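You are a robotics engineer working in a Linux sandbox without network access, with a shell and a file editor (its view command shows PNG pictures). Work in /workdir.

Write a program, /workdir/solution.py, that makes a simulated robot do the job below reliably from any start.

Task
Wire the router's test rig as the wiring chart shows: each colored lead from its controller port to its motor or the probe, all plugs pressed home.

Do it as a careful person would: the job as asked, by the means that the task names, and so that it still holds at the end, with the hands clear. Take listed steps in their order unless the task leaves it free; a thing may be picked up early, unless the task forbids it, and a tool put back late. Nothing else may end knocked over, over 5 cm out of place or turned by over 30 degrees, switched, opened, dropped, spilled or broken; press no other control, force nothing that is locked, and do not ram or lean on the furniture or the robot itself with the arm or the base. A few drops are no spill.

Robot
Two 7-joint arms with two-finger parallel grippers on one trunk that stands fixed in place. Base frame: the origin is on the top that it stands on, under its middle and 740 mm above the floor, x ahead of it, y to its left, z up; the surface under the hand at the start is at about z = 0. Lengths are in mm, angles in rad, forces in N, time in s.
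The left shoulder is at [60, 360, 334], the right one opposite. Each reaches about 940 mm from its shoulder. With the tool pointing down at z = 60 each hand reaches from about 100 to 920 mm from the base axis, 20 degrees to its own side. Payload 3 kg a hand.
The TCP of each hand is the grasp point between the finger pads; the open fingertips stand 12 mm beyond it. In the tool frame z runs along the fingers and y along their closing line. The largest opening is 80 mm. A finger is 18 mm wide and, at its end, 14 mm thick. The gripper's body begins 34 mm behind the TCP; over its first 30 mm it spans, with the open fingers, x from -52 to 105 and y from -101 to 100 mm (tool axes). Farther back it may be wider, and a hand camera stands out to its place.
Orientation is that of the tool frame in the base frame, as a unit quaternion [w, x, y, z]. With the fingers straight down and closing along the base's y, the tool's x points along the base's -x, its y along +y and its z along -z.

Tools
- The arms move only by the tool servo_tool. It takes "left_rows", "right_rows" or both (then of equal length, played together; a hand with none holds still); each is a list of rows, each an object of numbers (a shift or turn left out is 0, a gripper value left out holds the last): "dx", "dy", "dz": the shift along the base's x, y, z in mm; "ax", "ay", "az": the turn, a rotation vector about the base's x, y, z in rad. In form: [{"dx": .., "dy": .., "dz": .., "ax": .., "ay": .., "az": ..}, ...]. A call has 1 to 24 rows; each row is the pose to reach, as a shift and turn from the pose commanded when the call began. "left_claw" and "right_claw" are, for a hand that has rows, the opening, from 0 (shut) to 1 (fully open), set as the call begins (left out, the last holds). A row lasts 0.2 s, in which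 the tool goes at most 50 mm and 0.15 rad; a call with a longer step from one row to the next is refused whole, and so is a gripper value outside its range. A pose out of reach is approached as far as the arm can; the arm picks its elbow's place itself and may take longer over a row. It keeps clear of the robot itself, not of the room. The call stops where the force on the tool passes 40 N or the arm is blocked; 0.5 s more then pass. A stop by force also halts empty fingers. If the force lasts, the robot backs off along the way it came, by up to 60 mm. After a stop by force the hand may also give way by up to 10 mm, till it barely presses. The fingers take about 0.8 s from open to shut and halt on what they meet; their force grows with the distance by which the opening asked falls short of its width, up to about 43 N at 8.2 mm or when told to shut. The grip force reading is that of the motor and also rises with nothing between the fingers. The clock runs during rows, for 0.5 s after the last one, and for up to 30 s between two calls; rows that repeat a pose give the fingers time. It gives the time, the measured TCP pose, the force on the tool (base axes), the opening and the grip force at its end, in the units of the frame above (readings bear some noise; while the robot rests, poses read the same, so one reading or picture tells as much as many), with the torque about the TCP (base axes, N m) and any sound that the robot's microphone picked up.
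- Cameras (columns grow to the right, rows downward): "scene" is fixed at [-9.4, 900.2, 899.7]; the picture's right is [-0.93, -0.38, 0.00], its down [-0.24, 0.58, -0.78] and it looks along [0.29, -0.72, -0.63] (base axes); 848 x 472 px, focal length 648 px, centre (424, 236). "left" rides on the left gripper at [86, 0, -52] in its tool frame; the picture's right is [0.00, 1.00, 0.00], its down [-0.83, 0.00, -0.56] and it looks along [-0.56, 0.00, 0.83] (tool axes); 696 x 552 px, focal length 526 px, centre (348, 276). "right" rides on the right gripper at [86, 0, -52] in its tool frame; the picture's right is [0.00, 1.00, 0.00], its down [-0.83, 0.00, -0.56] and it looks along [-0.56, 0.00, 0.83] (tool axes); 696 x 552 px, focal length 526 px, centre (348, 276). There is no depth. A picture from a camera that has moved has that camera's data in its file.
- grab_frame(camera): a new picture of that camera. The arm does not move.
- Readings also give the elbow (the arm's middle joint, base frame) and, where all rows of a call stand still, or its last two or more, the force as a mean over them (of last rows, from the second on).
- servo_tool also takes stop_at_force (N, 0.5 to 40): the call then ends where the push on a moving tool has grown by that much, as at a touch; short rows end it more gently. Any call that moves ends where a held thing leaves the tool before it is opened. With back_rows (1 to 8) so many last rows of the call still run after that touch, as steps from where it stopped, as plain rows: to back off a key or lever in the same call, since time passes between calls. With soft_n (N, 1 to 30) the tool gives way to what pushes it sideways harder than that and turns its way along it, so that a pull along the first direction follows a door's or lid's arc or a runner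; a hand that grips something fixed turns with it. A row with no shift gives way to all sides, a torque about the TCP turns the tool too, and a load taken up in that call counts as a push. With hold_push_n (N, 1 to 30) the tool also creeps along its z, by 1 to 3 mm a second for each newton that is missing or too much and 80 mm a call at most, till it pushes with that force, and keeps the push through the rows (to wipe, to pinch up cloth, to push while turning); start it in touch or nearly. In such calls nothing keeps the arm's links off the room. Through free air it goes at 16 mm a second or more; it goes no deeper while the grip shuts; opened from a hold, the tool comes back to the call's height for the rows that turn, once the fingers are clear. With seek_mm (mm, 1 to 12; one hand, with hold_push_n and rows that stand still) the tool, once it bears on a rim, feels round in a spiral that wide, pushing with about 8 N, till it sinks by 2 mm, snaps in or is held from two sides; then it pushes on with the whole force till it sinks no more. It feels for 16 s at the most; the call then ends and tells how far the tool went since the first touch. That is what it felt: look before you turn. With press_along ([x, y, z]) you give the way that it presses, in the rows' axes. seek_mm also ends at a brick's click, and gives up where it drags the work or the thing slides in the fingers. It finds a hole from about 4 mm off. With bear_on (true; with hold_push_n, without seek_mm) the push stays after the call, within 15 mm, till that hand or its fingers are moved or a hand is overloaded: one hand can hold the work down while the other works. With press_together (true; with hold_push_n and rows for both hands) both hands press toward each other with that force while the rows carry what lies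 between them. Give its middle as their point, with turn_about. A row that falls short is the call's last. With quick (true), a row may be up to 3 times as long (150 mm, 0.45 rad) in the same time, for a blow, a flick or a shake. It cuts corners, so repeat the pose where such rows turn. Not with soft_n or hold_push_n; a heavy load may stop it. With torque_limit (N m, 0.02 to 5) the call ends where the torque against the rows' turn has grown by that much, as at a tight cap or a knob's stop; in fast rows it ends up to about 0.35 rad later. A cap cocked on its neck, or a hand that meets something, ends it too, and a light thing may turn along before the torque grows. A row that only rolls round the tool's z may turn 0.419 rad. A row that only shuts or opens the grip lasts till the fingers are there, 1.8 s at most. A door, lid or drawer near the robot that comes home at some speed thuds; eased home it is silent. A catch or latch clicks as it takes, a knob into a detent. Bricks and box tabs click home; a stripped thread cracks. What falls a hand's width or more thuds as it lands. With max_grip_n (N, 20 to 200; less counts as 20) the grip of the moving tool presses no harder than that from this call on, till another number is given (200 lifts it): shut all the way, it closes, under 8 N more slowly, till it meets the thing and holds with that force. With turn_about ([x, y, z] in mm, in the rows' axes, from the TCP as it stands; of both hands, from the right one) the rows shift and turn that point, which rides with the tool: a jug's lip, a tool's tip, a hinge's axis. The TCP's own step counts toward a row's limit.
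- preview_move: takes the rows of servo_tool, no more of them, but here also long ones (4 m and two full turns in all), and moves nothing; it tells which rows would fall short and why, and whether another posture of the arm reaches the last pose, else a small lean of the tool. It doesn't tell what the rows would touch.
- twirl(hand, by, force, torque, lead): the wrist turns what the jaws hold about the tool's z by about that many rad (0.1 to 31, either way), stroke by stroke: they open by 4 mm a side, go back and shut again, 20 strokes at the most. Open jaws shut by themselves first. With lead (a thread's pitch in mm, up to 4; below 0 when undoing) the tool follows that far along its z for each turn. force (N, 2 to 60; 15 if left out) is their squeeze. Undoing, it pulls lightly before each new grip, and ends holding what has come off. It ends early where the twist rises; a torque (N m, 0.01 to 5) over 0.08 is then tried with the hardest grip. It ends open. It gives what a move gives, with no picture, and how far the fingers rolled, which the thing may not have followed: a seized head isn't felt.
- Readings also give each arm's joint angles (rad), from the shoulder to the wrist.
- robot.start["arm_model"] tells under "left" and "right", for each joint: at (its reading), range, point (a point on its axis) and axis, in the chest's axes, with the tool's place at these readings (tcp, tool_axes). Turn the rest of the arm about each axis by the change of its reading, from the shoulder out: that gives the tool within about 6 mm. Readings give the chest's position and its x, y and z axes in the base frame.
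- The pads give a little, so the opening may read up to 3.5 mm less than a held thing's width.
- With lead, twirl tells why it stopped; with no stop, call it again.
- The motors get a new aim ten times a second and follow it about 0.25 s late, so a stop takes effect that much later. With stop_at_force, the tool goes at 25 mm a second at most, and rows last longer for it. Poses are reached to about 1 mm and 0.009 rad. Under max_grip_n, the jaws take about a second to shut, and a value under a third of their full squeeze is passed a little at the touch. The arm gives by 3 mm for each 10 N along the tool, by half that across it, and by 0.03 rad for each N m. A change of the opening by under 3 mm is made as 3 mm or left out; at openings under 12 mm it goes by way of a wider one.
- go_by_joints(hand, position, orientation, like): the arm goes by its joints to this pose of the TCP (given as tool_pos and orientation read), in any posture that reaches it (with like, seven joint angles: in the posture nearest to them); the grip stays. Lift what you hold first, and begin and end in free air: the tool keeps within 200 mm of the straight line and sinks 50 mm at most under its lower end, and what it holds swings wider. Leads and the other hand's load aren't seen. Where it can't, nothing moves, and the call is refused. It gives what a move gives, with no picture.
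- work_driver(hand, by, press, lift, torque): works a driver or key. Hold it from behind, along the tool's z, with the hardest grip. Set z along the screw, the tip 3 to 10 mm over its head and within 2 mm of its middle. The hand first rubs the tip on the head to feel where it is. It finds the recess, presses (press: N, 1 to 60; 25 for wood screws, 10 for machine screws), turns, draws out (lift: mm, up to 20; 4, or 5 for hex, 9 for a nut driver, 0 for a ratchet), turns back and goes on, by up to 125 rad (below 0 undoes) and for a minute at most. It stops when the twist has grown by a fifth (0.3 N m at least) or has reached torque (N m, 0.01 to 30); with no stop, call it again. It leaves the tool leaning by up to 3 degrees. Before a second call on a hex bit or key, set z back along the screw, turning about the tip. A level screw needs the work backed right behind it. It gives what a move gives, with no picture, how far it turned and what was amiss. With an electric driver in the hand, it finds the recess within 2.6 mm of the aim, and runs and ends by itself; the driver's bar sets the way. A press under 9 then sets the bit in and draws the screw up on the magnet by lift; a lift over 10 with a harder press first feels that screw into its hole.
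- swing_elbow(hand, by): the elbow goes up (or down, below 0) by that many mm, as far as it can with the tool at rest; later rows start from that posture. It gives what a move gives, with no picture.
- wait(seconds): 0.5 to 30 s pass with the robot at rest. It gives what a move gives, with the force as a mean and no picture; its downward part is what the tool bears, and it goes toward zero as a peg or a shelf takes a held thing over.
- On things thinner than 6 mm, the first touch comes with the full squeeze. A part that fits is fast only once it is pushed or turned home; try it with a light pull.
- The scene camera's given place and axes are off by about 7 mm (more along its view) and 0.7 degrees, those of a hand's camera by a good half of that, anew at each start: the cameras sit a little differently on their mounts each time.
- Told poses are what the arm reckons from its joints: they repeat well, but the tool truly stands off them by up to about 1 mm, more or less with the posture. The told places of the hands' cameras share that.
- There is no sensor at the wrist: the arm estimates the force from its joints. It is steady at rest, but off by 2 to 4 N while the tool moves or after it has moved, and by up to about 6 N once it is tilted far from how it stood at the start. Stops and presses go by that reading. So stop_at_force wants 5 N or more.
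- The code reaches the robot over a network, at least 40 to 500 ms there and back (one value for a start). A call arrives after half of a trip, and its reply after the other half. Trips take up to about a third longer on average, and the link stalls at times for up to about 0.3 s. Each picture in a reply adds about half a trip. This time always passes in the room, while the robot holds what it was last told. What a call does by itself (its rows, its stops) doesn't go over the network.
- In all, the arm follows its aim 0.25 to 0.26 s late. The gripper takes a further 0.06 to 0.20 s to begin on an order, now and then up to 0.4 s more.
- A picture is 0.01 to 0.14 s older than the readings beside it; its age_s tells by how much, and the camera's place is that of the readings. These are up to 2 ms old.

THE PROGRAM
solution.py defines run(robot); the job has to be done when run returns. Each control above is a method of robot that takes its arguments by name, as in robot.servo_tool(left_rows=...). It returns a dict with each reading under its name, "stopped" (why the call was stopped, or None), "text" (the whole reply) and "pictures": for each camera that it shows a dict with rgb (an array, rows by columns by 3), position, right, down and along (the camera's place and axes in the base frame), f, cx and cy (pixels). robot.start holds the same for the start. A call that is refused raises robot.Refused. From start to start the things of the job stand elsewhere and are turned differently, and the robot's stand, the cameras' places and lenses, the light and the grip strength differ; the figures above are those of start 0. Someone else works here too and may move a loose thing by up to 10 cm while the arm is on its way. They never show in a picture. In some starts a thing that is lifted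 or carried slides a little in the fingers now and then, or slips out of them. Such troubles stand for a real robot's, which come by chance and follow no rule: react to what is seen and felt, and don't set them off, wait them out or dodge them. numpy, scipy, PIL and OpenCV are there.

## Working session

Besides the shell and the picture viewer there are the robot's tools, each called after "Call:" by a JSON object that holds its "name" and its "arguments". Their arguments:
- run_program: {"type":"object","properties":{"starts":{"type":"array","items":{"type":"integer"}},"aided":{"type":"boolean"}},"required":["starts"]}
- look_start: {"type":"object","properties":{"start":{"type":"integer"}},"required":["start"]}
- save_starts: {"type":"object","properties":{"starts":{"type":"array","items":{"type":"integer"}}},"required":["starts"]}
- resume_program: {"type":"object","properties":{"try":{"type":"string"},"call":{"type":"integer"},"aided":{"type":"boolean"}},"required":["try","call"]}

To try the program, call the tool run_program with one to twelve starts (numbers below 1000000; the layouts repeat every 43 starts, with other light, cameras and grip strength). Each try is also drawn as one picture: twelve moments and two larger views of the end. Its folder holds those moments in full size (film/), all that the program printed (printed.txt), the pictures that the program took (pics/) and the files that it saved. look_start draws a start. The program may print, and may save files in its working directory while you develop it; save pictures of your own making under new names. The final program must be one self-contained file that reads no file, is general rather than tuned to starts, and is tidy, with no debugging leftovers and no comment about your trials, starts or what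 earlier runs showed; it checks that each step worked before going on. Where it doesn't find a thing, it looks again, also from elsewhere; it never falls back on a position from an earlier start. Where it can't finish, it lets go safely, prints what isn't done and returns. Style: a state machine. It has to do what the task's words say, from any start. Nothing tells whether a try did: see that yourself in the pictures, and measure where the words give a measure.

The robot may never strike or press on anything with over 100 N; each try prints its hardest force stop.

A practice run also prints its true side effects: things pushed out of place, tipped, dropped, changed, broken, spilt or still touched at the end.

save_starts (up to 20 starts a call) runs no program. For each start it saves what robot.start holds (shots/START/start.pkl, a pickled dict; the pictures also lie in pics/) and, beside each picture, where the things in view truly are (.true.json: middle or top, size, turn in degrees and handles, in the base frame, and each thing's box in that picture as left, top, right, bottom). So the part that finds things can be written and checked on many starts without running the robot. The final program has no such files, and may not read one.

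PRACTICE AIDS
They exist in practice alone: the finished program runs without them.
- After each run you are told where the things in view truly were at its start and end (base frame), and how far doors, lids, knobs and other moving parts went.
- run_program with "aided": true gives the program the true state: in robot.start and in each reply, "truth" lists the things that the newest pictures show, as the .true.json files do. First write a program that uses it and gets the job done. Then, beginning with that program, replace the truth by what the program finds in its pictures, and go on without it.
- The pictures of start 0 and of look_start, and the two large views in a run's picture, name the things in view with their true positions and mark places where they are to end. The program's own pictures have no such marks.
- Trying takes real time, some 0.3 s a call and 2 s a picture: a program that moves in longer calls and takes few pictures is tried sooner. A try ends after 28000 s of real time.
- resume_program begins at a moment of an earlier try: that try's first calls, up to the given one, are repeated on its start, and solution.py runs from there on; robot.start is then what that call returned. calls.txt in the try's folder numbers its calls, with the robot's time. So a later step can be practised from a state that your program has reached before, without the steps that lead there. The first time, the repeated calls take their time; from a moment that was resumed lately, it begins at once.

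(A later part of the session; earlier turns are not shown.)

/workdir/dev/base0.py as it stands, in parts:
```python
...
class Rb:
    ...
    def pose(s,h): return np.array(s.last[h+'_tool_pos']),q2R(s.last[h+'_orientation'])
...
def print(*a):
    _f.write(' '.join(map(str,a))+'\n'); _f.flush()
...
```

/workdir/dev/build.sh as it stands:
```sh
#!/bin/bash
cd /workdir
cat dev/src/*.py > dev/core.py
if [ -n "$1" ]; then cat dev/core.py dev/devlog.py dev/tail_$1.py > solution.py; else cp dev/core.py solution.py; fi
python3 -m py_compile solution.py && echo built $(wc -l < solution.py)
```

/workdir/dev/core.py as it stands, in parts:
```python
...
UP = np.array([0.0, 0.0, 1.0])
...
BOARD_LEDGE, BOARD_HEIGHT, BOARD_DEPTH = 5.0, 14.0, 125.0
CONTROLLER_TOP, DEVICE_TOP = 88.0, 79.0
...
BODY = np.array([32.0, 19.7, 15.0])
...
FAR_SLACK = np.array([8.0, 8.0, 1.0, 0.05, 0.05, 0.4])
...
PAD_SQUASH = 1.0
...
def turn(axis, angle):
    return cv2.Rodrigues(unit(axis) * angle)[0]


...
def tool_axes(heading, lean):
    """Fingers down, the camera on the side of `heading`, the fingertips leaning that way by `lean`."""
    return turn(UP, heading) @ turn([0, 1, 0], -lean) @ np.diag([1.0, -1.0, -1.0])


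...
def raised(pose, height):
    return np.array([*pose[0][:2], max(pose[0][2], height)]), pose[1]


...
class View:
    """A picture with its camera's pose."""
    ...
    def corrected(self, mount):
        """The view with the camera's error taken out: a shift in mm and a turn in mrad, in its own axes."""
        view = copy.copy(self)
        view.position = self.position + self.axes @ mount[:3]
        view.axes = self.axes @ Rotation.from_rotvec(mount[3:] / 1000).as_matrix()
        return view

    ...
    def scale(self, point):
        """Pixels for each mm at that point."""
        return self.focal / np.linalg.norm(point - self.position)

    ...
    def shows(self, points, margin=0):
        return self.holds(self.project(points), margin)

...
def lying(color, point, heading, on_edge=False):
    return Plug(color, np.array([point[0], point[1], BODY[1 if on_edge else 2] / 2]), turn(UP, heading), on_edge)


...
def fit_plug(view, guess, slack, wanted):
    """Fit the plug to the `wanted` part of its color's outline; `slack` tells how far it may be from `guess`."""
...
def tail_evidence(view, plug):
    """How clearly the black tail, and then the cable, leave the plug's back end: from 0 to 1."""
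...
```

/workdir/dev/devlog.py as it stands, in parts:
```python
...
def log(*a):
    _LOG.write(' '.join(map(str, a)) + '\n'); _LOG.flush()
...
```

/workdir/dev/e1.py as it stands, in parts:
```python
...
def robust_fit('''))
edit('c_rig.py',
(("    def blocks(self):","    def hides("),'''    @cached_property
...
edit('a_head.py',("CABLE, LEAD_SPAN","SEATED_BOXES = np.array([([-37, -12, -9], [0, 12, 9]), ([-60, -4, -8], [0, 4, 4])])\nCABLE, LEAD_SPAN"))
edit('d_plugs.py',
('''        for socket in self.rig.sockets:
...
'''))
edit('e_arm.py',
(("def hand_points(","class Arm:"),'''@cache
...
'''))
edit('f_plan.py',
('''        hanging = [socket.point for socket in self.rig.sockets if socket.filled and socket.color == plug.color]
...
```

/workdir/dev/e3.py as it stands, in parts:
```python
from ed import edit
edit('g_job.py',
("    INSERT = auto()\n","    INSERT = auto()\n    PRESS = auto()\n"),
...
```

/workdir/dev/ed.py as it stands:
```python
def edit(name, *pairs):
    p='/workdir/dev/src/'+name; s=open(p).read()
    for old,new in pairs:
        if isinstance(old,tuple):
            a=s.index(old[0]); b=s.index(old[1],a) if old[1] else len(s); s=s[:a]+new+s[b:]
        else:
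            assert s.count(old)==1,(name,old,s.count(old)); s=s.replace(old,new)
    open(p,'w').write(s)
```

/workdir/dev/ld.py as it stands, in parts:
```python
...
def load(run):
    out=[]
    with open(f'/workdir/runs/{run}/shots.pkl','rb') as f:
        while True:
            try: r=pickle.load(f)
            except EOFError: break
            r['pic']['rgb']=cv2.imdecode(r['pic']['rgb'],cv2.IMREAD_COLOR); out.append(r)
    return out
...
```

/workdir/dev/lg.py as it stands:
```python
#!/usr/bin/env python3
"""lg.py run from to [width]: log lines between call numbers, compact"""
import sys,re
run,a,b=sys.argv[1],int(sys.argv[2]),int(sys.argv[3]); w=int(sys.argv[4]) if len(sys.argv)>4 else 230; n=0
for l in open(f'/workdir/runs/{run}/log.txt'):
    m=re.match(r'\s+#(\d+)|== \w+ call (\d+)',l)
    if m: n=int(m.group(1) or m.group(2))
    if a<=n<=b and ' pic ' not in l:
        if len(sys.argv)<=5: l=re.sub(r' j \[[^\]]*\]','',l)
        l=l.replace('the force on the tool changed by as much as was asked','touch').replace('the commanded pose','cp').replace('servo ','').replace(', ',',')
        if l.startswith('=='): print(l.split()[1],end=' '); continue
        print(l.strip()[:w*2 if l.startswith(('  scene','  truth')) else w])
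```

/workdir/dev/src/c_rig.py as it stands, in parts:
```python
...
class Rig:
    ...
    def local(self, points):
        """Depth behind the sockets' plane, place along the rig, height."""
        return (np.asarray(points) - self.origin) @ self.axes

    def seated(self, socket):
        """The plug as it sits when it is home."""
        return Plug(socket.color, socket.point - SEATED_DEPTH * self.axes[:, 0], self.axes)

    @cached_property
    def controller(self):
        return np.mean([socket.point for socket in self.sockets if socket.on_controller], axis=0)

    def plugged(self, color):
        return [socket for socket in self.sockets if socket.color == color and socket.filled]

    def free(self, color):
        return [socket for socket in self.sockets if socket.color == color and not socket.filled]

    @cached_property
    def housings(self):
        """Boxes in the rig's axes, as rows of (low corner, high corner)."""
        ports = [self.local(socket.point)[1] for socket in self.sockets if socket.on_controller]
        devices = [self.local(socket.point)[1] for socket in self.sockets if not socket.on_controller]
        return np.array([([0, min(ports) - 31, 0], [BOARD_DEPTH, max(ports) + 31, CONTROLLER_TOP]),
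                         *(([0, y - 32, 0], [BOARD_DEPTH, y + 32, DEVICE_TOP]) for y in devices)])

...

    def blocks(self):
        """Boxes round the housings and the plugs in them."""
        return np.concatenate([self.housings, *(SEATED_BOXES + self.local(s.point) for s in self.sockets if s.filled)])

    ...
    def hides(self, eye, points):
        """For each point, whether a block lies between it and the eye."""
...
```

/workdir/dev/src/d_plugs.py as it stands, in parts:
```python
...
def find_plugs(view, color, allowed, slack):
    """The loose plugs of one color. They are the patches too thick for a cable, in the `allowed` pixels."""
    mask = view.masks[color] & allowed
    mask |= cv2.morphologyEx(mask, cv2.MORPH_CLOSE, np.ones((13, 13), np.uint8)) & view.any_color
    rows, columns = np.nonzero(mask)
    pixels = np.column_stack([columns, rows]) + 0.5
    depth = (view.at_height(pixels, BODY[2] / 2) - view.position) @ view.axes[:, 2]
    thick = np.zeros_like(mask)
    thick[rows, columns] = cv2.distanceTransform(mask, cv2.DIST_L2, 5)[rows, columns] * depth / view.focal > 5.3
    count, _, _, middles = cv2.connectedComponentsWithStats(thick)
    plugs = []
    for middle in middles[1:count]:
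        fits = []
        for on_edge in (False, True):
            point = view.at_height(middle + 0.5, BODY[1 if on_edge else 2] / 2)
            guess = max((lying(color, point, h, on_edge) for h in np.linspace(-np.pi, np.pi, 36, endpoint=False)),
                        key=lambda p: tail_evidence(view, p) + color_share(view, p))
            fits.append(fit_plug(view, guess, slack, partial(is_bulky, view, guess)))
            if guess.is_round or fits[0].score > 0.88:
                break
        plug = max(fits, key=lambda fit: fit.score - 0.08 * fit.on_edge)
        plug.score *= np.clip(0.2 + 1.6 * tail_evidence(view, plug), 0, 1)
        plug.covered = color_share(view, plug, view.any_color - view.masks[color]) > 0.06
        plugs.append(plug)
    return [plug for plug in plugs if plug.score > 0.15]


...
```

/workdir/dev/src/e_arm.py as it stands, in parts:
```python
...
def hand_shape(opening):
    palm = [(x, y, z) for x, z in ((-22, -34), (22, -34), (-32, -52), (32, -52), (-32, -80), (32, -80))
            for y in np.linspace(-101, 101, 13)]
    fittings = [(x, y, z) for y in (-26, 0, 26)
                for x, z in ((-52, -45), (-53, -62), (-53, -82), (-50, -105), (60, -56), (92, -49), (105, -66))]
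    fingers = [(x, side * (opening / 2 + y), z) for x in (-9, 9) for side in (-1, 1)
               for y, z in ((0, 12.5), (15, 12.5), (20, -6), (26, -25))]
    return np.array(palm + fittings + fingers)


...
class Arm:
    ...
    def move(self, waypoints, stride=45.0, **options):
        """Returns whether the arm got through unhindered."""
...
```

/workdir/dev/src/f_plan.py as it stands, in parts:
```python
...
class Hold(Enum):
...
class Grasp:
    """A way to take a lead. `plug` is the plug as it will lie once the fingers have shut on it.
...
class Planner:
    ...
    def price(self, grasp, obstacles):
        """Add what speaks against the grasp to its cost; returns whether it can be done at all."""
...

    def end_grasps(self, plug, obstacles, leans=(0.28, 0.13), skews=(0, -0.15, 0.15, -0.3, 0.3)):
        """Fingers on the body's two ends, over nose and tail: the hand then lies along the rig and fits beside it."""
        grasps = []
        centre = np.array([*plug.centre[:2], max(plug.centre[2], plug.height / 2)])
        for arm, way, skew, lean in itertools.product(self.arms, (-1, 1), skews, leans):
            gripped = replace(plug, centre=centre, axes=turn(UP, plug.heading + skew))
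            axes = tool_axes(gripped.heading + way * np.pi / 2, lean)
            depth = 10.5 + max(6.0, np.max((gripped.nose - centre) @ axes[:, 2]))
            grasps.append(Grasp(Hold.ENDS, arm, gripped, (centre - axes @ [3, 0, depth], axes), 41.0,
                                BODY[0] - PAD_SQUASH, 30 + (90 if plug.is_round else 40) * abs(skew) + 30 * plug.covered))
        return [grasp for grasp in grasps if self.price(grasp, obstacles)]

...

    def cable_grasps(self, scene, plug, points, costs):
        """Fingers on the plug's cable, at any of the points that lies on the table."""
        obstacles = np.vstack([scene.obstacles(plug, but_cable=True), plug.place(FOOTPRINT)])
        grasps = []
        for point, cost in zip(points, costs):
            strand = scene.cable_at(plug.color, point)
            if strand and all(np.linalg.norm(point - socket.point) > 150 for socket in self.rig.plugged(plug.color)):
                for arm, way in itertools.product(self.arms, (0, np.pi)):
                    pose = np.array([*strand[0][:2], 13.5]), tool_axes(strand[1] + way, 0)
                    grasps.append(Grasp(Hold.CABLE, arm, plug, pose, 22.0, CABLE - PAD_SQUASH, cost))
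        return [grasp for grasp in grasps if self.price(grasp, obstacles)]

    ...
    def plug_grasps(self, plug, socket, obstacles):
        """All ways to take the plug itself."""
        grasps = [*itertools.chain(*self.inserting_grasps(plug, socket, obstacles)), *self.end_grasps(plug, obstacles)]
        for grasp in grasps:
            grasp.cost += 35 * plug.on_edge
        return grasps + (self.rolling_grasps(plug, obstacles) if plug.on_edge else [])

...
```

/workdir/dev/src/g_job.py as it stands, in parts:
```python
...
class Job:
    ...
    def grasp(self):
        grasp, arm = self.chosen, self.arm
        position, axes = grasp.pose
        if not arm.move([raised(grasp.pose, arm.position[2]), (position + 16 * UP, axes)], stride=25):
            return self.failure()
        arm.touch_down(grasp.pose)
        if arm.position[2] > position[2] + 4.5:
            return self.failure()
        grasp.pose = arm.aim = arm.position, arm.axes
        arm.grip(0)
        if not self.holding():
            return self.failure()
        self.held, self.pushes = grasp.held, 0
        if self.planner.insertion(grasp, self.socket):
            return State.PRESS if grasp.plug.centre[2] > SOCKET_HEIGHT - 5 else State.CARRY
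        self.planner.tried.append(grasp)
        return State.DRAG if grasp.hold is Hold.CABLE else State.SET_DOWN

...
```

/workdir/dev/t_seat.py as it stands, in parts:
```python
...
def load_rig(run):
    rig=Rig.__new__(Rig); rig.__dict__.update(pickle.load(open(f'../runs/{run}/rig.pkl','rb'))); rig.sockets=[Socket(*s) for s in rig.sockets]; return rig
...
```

View /workdir/runs/025_start10/film.png

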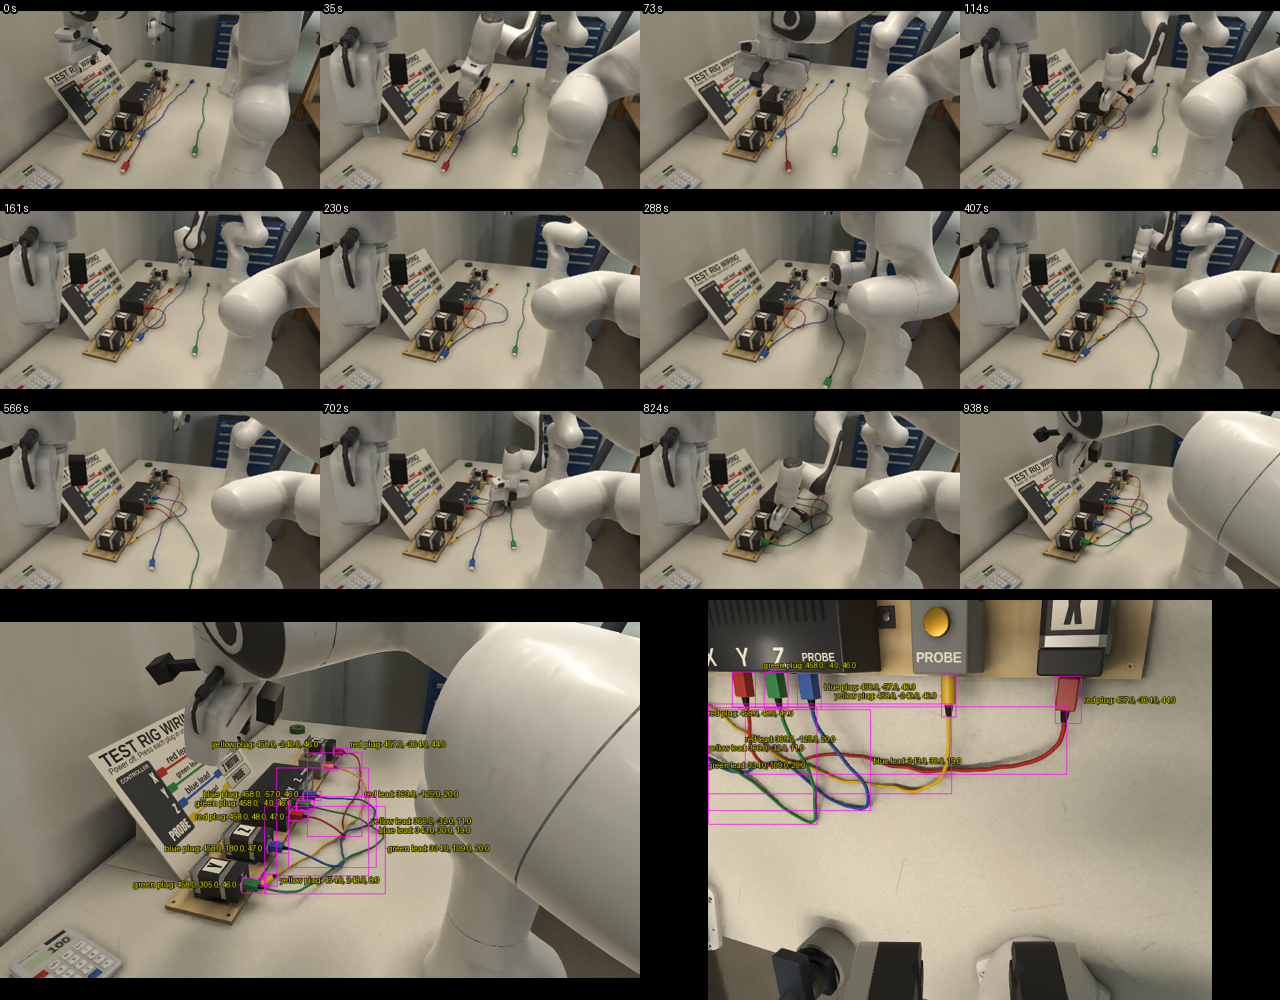

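```bash
cd /workdir/dev; python3 lg.py 025_start14 136 144 200; python3 lg.py 025_start14 306 322 200; echo; python3 lg.py 025_start15 52 66 260 j; echo; python3 lg.py 025_start23 358 368 200
```

```text
INSPECT #138 t=274.6 l n=20 [382.1,-196.9,210.9] F [-0.3,-1.1,-0.6] w 31.6
#139 t=277.5 l n=6 [351.1,-283.6,85.2] F [2.2,0.1,-0.8] w 31.6
grasp SIDES left b(352.1,-281.3,20.4 h-113 p0.08 r0.00 s0.62) [ 353.03 -279.17   29.13] lean -0.12 cost 8 -> the controller's Z port b(400,312,8 h92 t90) b(350,-287,11 h-115 t92)
GRASP #141 t=280.9 l n=3 [353.2,-279.6,45.8] F [1.6,0.2,1.1] w 31.6
#142 t=283.6 l n=8 [352.5,-279.1,29.4] F [0.7,1.1,-0.7] w 31.6 {'stop_at_force': 6}
#143 t=285.2 l n=1 [352.5,-278.9,28.8] F [1.1,0.4,-0.2] w 0.0
FAILED in GRASP
RELEASE #144 t=286.8 l n=1 [352.5,-278.9,28.8] F [1.1,0.3,-0.4] w 32.0
SURVEY #307 t=617.1 r n=20 [404.8,-445.4,316.0] F [-0.6,0.9,-0.6] w 40.8
#308 t=620.0 r n=9 [415.7,-375.7,379.3] F [0.1,1.2,-2.1] w 40.8
#310 t=623.8 l n=11 [414.6,374.6,379.9] F [0.8,1.3,-0.1] w 31.3
scene b(457,-96 h1 s0.8 EDGE) r(435,-482 h-69 s0.5) ['yellow'] filled 00101111
truth g(458,305,45 h0 t92) g(458,-4,46 h0 t89) y(458,-108,46 h-1 t90) y(373,-567,8 h-91 t90) r(458,48,46 h1 t90) r(433,-482,8 h-69 t90) b(458,180,47 h-180 t88) b(458,-57,46 h3 t90)
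RESEAT #313 t=629.9 l n=6 [400.0,620.1,400.0] F [1.9,-1.2,-0.5] w 31.3
#313 t=629.9 r n=6 [399.4,-620.7,399.7] F [0.5,1.5,-0.6] w 40.8
#315 t=635.7 r n=20 [450.6,-55.9,94.4] F [-1.0,0.6,-0.7] w 31.6
GRASP #316 t=637.1 r n=2 [450.8,-56.0,69.5] F [-0.5,2.0,-0.8] w 31.6
#317 t=639.3 r n=6 [449.8,-56.0,54.9] F [-0.2,2.9,-1.4] w 31.6 {'stop_at_force': 6}
#318 t=640.9 r n=1 [449.7,-55.7,55.1] F [-1.2,3.7,-2.1] w 19.0
PRESS #319 t=643.1 r n=6 [450.1,-55.2,55.0] F [-18.3,1.0,3.1] w 19.0 {'hold_push_n': 20}
#320 t=660.3 r n=2 [450.3,-55.5,55.4] F [-8.9,1.8,-0.5] w 19.0 {'hold_push_n': 30,'seek_mm': 3}  {'the right tool went since the first touch': [0.2,-0.3,0.4]}
#321 t=662.3 r n=5 [450.2,-55.5,55.3] F [2.0,5.1,-1.5] w 19.0 {'stop_at_force': 8}
depth 9.3
RELEASE #322 t=663.7 r n=1 [449.0,-55.2,54.7] F [0.4,3.2,-2.2] w 32.3

INSPECT #55 t=90.2 r n=16 [354.4,-390.7,84.8] F [0.0,-0.5,1.6] w 31.4 j [0.9,-0.1,-1.1,3.0,-0.9,0.4,-0.7]
grasp SIDES right b(352.8,-393.9,8.1 h-100 p-0.00 r0.00 s0.95) [ 353.32 -390.99   16.62] lean 0.20 cost 21 -> the controller's Z port b(377,212,8 h72 t90) b(353,-393,8 h-100 t90)
GRASP #57 t=92.8 r n=4 [353.8,-391.2,32.8] F [1.3,0.1,1.3] w 31.4 j [0.7,0.3,-0.8,3.0,-0.4,0.0,-1.0]
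#58 t=95.0 r n=7 [352.7,-390.9,16.2] F [0.4,-0.1,1.7] w 31.4 j [0.6,0.4,-0.7,2.9,-0.4,-0.1,-1.0] {'stop_at_force': 6}
#59 t=96.2 r n=1 [352.6,-390.8,16.2] F [0.2,0.1,1.9] w 19.1 j [0.6,0.4,-0.7,2.9,-0.4,-0.1,-1.0]
CARRY #60 t=98.1 r n=3 [353.0,-390.6,79.5] F [0.2,1.3,-0.1] w 0.0 j [0.9,-0.1,-1.1,3.0,-0.9,0.3,-0.7]  stopped in row 3 (right hand): the held thing left the tool; cp is now the measured one
FAILED in CARRY
RELEASE #61 t=99.5 r n=1 [353.1,-390.6,79.5] F [0.3,1.6,-0.1] w 32.0 j [0.9,-0.1,-1.1,3.0,-0.9,0.3,-0.7]
SURVEY #63 t=104.7 r n=20 [412.4,-375.8,367.3] F [-0.9,-1.4,0.1] w 32.0 j [1.0,-1.4,-0.9,2.7,-0.8,1.3,-2.4]
#64 t=105.9 r n=2 [415.2,-375.2,380.6] F [-1.3,-1.7,-0.3] w 32.0 j [1.0,-1.4,-0.9,2.7,-0.8,1.3,-2.5]
#66 t=109.2 l n=11 [413.8,375.6,379.7] F [1.1,0.7,0.0] w 79.9 j [0.6,-1.0,-0.7,2.7,-0.3,1.0,-2.9]

INSPECT #361 t=599.4 l n=20 [392.9,-192.0,209.6] F [-0.9,-1.8,-0.3] w 22.1
#362 t=601.3 l n=6 [393.2,-277.9,84.9] F [0.2,-1.9,-0.6] w 22.1
grasp CABLE left r(451.4,-379.1,7.1 h-63 p0.03 r-0.00 s0.94) [ 394.44 -278.96   13.5 ] lean 0.00 cost 63 -> the X motor r(458,98,46 h0 t91) r(451,-377,8 h-63 t90)
GRASP #364 t=603.2 l n=4 [394.1,-279.4,29.9] F [-1.6,-2.2,2.3] w 22.1
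#365 t=604.7 l n=8 [394.0,-279.4,25.4] F [-3.7,-1.4,1.3] w 22.1 {'stop_at_force': 6} stopped in row 4 (left hand): touch; cp now li
#366 t=606.0 l n=6 [394.4,-279.7,24.0] F [-3.8,-2.2,0.6] w 22.1 {'stop_at_force': 6} stopped in row 3 (left hand): touch; cp now li
#367 t=607.0 l n=4 [394.0,-280.0,24.6] F [-5.6,-3.4,0.8] w 22.1 {'stop_at_force': 6} stopped in row 2 (left hand): touch; cp now li
FAILED in GRASP
RELEASE SURVEY #368 t=608.4 l n=3 [395.5,-278.2,79.6] F [-0.9,-2.0,0.3] w 22.1
```

```bash
cd /workdir/dev; cat > t_edge2.py <<'E'
import re,glob,sys,collections
C=collections.Counter()
for f in glob.glob('../runs/02[45]*/log.txt'):
    L=open(f).read().split('\n')
    for i,l in enumerate(L):
        if l.startswith('  scene'):
            T=[(c,int(x),int(y),int(z),int(t)) for c,x,y,z,t in re.findall(r'(\w)\((-?\d+),(-?\d+),(-?\d+) h-?\d+ t(\d+)\)',L[i+1])]
            for c,x,y,s,rest in re.findall(r'(\w)\((-?\d+),(-?\d+) h-?\d+ s([\d.]+)([^)]*)\)',l):
                m=[t for t in T if t[0]==c and abs(t[1]-int(x))<15 and abs(t[2]-int(y))<15]
                if c!='y': C[(c,'EDGE' in rest, min(m[0][3],12) if m else None)]+=1
for k in sorted(C,key=str): print(k,C[k])
E
python3 t_edge2.py
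```

```text
('b', False, 10) 9
('b', False, 11) 1
('b', False, 12) 4
('b', False, 8) 313
('b', False, 9) 8
('b', False, None) 5
('b', True, 10) 15
('b', True, 11) 1
('b', True, 12) 1
('b', True, 8) 72
('b', True, None) 2
('g', False, 10) 1
('g', False, 12) 2
('g', False, 8) 441
('g', False, 9) 1
('g', False, None) 11
('g', True, 12) 1
('g', True, 8) 22
('r', False, 10) 1
('r', False, 12) 5
('r', False, 8) 331
('r', False, 9) 7
('r', False, None) 3
('r', True, 12) 1
('r', True, 8) 7
```

```bash
cd /workdir/dev; cat > e4.py <<'E'
from ed import edit
edit('e_arm.py',
('''    palm = [(x, y, z) for x, z in ((-22, -34), (22, -34), (-32, -52), (32, -52), (-32, -80), (32, -80))
            for y in np.linspace(-101, 101, 13)]
''','''    palm = [(x * half, y * 101, z) for half, z in ((22, -34), (32, -52), (32, -80))
            for x in np.linspace(-1, 1, 9) for y in np.linspace(-1, 1, 19) if 1 in (abs(x), abs(y))]
'''))
edit('c_rig.py',
(('    @cached_property\n    def surroundings','    def blocks'),'''    @cached_property
    def surroundings(self):
        """Boxes round the board, the narrow gaps between the housings and whatever stands behind them."""
        low, high = self.housings[:, 0, 1].min(), self.housings[:, 1, 1].max()
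        return np.array([([-BOARD_LEDGE, low - 15, 0], [BOARD_DEPTH, high + 15, BOARD_HEIGHT]),
                         ([0, low, 0], [BOARD_DEPTH, high, DEVICE_TOP]),
                         ([BOARD_DEPTH, -2000, 0], [2000, 2000, 300])])

'''))
edit('f_plan.py',
(("    def end_grasps(","    def cable_grasps("),'''    def end_grasps(self, plug, obstacles, ways):
        """Fingers on the body's two ends, over nose and tail: the hand then lies along the rig and fits beside it.

        Each of the `ways` is the hand's lean, its skew to the plug, how far it is set back, and their cost.
        """
        grasps = []
        centre = np.array([*plug.centre[:2], max(plug.centre[2], plug.height / 2)])
        for arm, side, (lean, skew, back, cost) in itertools.product(self.arms, (-1, 1), ways):
            gripped = replace(plug, centre=centre, axes=turn(UP, plug.heading + skew))
            axes = tool_axes(gripped.heading + side * np.pi / 2, lean)
            depth = 10.5 + max(6.0, np.max((gripped.nose - centre) @ axes[:, 2]))
            grasps.append(Grasp(Hold.ENDS, arm, gripped, (centre - axes @ [back, 0, depth], axes), 41.0,
                                BODY[0] - PAD_SQUASH, 30 + cost + 30 * plug.covered))
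        return [grasp for grasp in grasps if self.price(grasp, obstacles)]

    def moving_grasps(self, plug, obstacles):
        """End grasps that move the plug as it lies. A round one slips out of a grip that is much askew."""
        skews = {0: 0, 0.14: 15} if plug.is_round else {0: 0, 0.15: 6, 0.3: 12}
        stances = [(0.28, 3, 0), (0.13, 3, 0), (0.28, 6, 10), (0.5, 3, 12), (0.7, 3, 25)]
        return self.end_grasps(plug, obstacles, [(lean, skew, back, cost + skews[abs(skew)])
                                                 for lean, back, cost in stances
                                                 for skew in {*skews, *np.negative(list(skews))}])

    def rolling_grasps(self, plug, obstacles):
        """End grasps with the hand leant far over, so that leaning it the other way lays a plug on edge flat."""
        grasps = self.end_grasps(plug, obstacles, [(-0.55, 0, 3, 0), (0.82, 0, 3, 0)])
        for grasp in grasps:
            grasp.roll = int(np.sign(-grasp.lean * grasp.pose[1][:, 1] @ plug.axes[:, 0]))
            grasp.cost += 30 * sum(old.roll == grasp.roll and old.plug.color == plug.color for old in self.tried)
        return grasps

'''),
("*self.end_grasps(plug, obstacles)]","*self.moving_grasps(plug, obstacles)]"))
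edit('g_job.py',
('''        if not arm.move([raised(grasp.pose, arm.position[2]), (position + 16 * UP, axes)], stride=25):
''','''        if not (arm.move([raised(grasp.pose, arm.position[2])], stride=25)
                and arm.move([(position + 16 * UP, axes)], stride=5, stop_at_force=12)):
'''))
E
python3 e4.py; ./build.sh log; python3 t_plan.py 3 025_start10:22 025_start10:281 025_start10:299 025_start10:369; cat > t_edge3.py <<'E'
from t_seat import *
out=[]
for run in sorted(glob.glob('../runs/02[45]*')):
    run=run.split('/')[-1]; rig=load_rig(run); seen=set()
    for r in [r for r in load(run) if r['tag']=='SURVEY' and r['truth']]:
        v=View(r['pic']).corrected(rig.mounts[r['cam']])
        for t in r['truth']:
            c=t['name'].split()[0]
            if not t['name'].endswith('plug') or c=='yellow' or t['centre'][2] not in(8,10) or abs(t['tilt']-90)>3: continue
            key=(c,r['cam'],*np.round(np.array(t['centre'])/4))
            h=np.radians(t['yaw']+90)
            if key in seen or not v.shows(np.array(t['centre'],float),25) or rig.hides(v.position,lying(c,t['centre'],h).body).any(): continue
            seen.add(key); sc=[]
            for e in (False,True):
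                g=max((lying(c,t['centre'],h+k,e) for k in(0,np.pi)),key=lambda p:tail_evidence(v,p)); sc.append(fit_plug(v,g,FAR_SLACK,partial(is_bulky,v,g)).score)
            out.append((c,t['centre'][2],*sc))
pickle.dump(out,open('/tmp/edge.pkl','wb'))
for c in('red','green','blue'):
  for z in(8,10):
    d=np.array([(o[3]-o[2])*(o[2]<=.88) for o in out if o[0]==c and o[1]==z])
    if len(d): print(c,z,len(d),[(m,int((d>m).sum())) for m in(0,.08,.14,.2,.26,.32)])
E
python3 t_edge3.py
```

```text
built 1662
025_start10 22 [] 00000000
   blue [ 310. -404.]   Z ctl SIDES  back left [ 310. -401.] 21 -> [455. -57.] 0 1.6s
   yellow [460. 277.]   PROBE ctl ENDS   right [453. 277.] 37 -> [321. 248.] 18 2.8s
   red [426. 382.]   X ctl ENDS   left [431. 382.] 33 -> [356. 359.] 36 2.8s
025_start10 281 [] 10011100
   yellow [435. 225.]   PROBE ctl ENDS   right [425. 229.] 47 -> [307. 248.] 22 1.6s
   yellow [435. 225.]   PROBE ctl ENDS   left [427. 227.] 58 -> [325. 250.] 39 2.5s
   yellow [ 349. -365.]   PROBE  ENDS   left [ 342. -362.] 39 -> [ 299. -337.] 32 3.5s
025_start10 299 [] 10011100
   yellow [440. 238.]   PROBE ctl ENDS   right [430. 240.] 60 -> [317. 261.] 18 1.3s
   yellow [440. 238.]   PROBE ctl ENDS   left [430. 240.] 69 -> [334. 262.] 39 2.2s
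   yellow [ 351. -365.]   PROBE  ENDS   left [ 343. -363.] 39 -> [ 277. -339.] 32 3.4s
025_start10 369 [] 11011100
   yellow [454. 250.]   PROBE ctl ENDS   right [444. 253.] 63 -> [258. 219.] 38 1.1s
   yellow [454. 250.]   PROBE ctl ENDS   left [444. 253.] 77 -> [271. 168.] 68 2.1s
   green [197. 466.]   Y  ENDS   left [211. 465.] 72 -> [325. 381.] 39 3.0s
red 8 175 [(0, 8), (0.08, 3), (0.14, 2), (0.2, 0), (0.26, 0), (0.32, 0)]
red 10 2 [(0, 1), (0.08, 0), (0.14, 0), (0.2, 0), (0.26, 0), (0.32, 0)]
green 8 153 [(0, 36), (0.08, 18), (0.14, 10), (0.2, 8), (0.26, 1), (0.32, 0)]
blue 8 160 [(0, 39), (0.08, 32), (0.14, 24), (0.2, 15), (0.26, 3), (0.32, 0)]
blue 10 9 [(0, 7), (0.08, 7), (0.14, 7), (0.2, 7), (0.26, 6), (0.32, 4)]
```

```bash
cd /workdir/dev; cat > e5.py <<'E'
from ed import edit
edit('d_plugs.py',
('''        plug = max(fits, key=lambda fit: fit.score - 0.08 * fit.on_edge)
''','''        doubt = np.interp(view.scale(point), [1.5, 2.5], [0.24, 0.08])
        plug = max(fits, key=lambda fit: fit.score - doubt * fit.on_edge)
'''))
E
python3 e5.py; ./build.sh log
```

```text
built 1663
```

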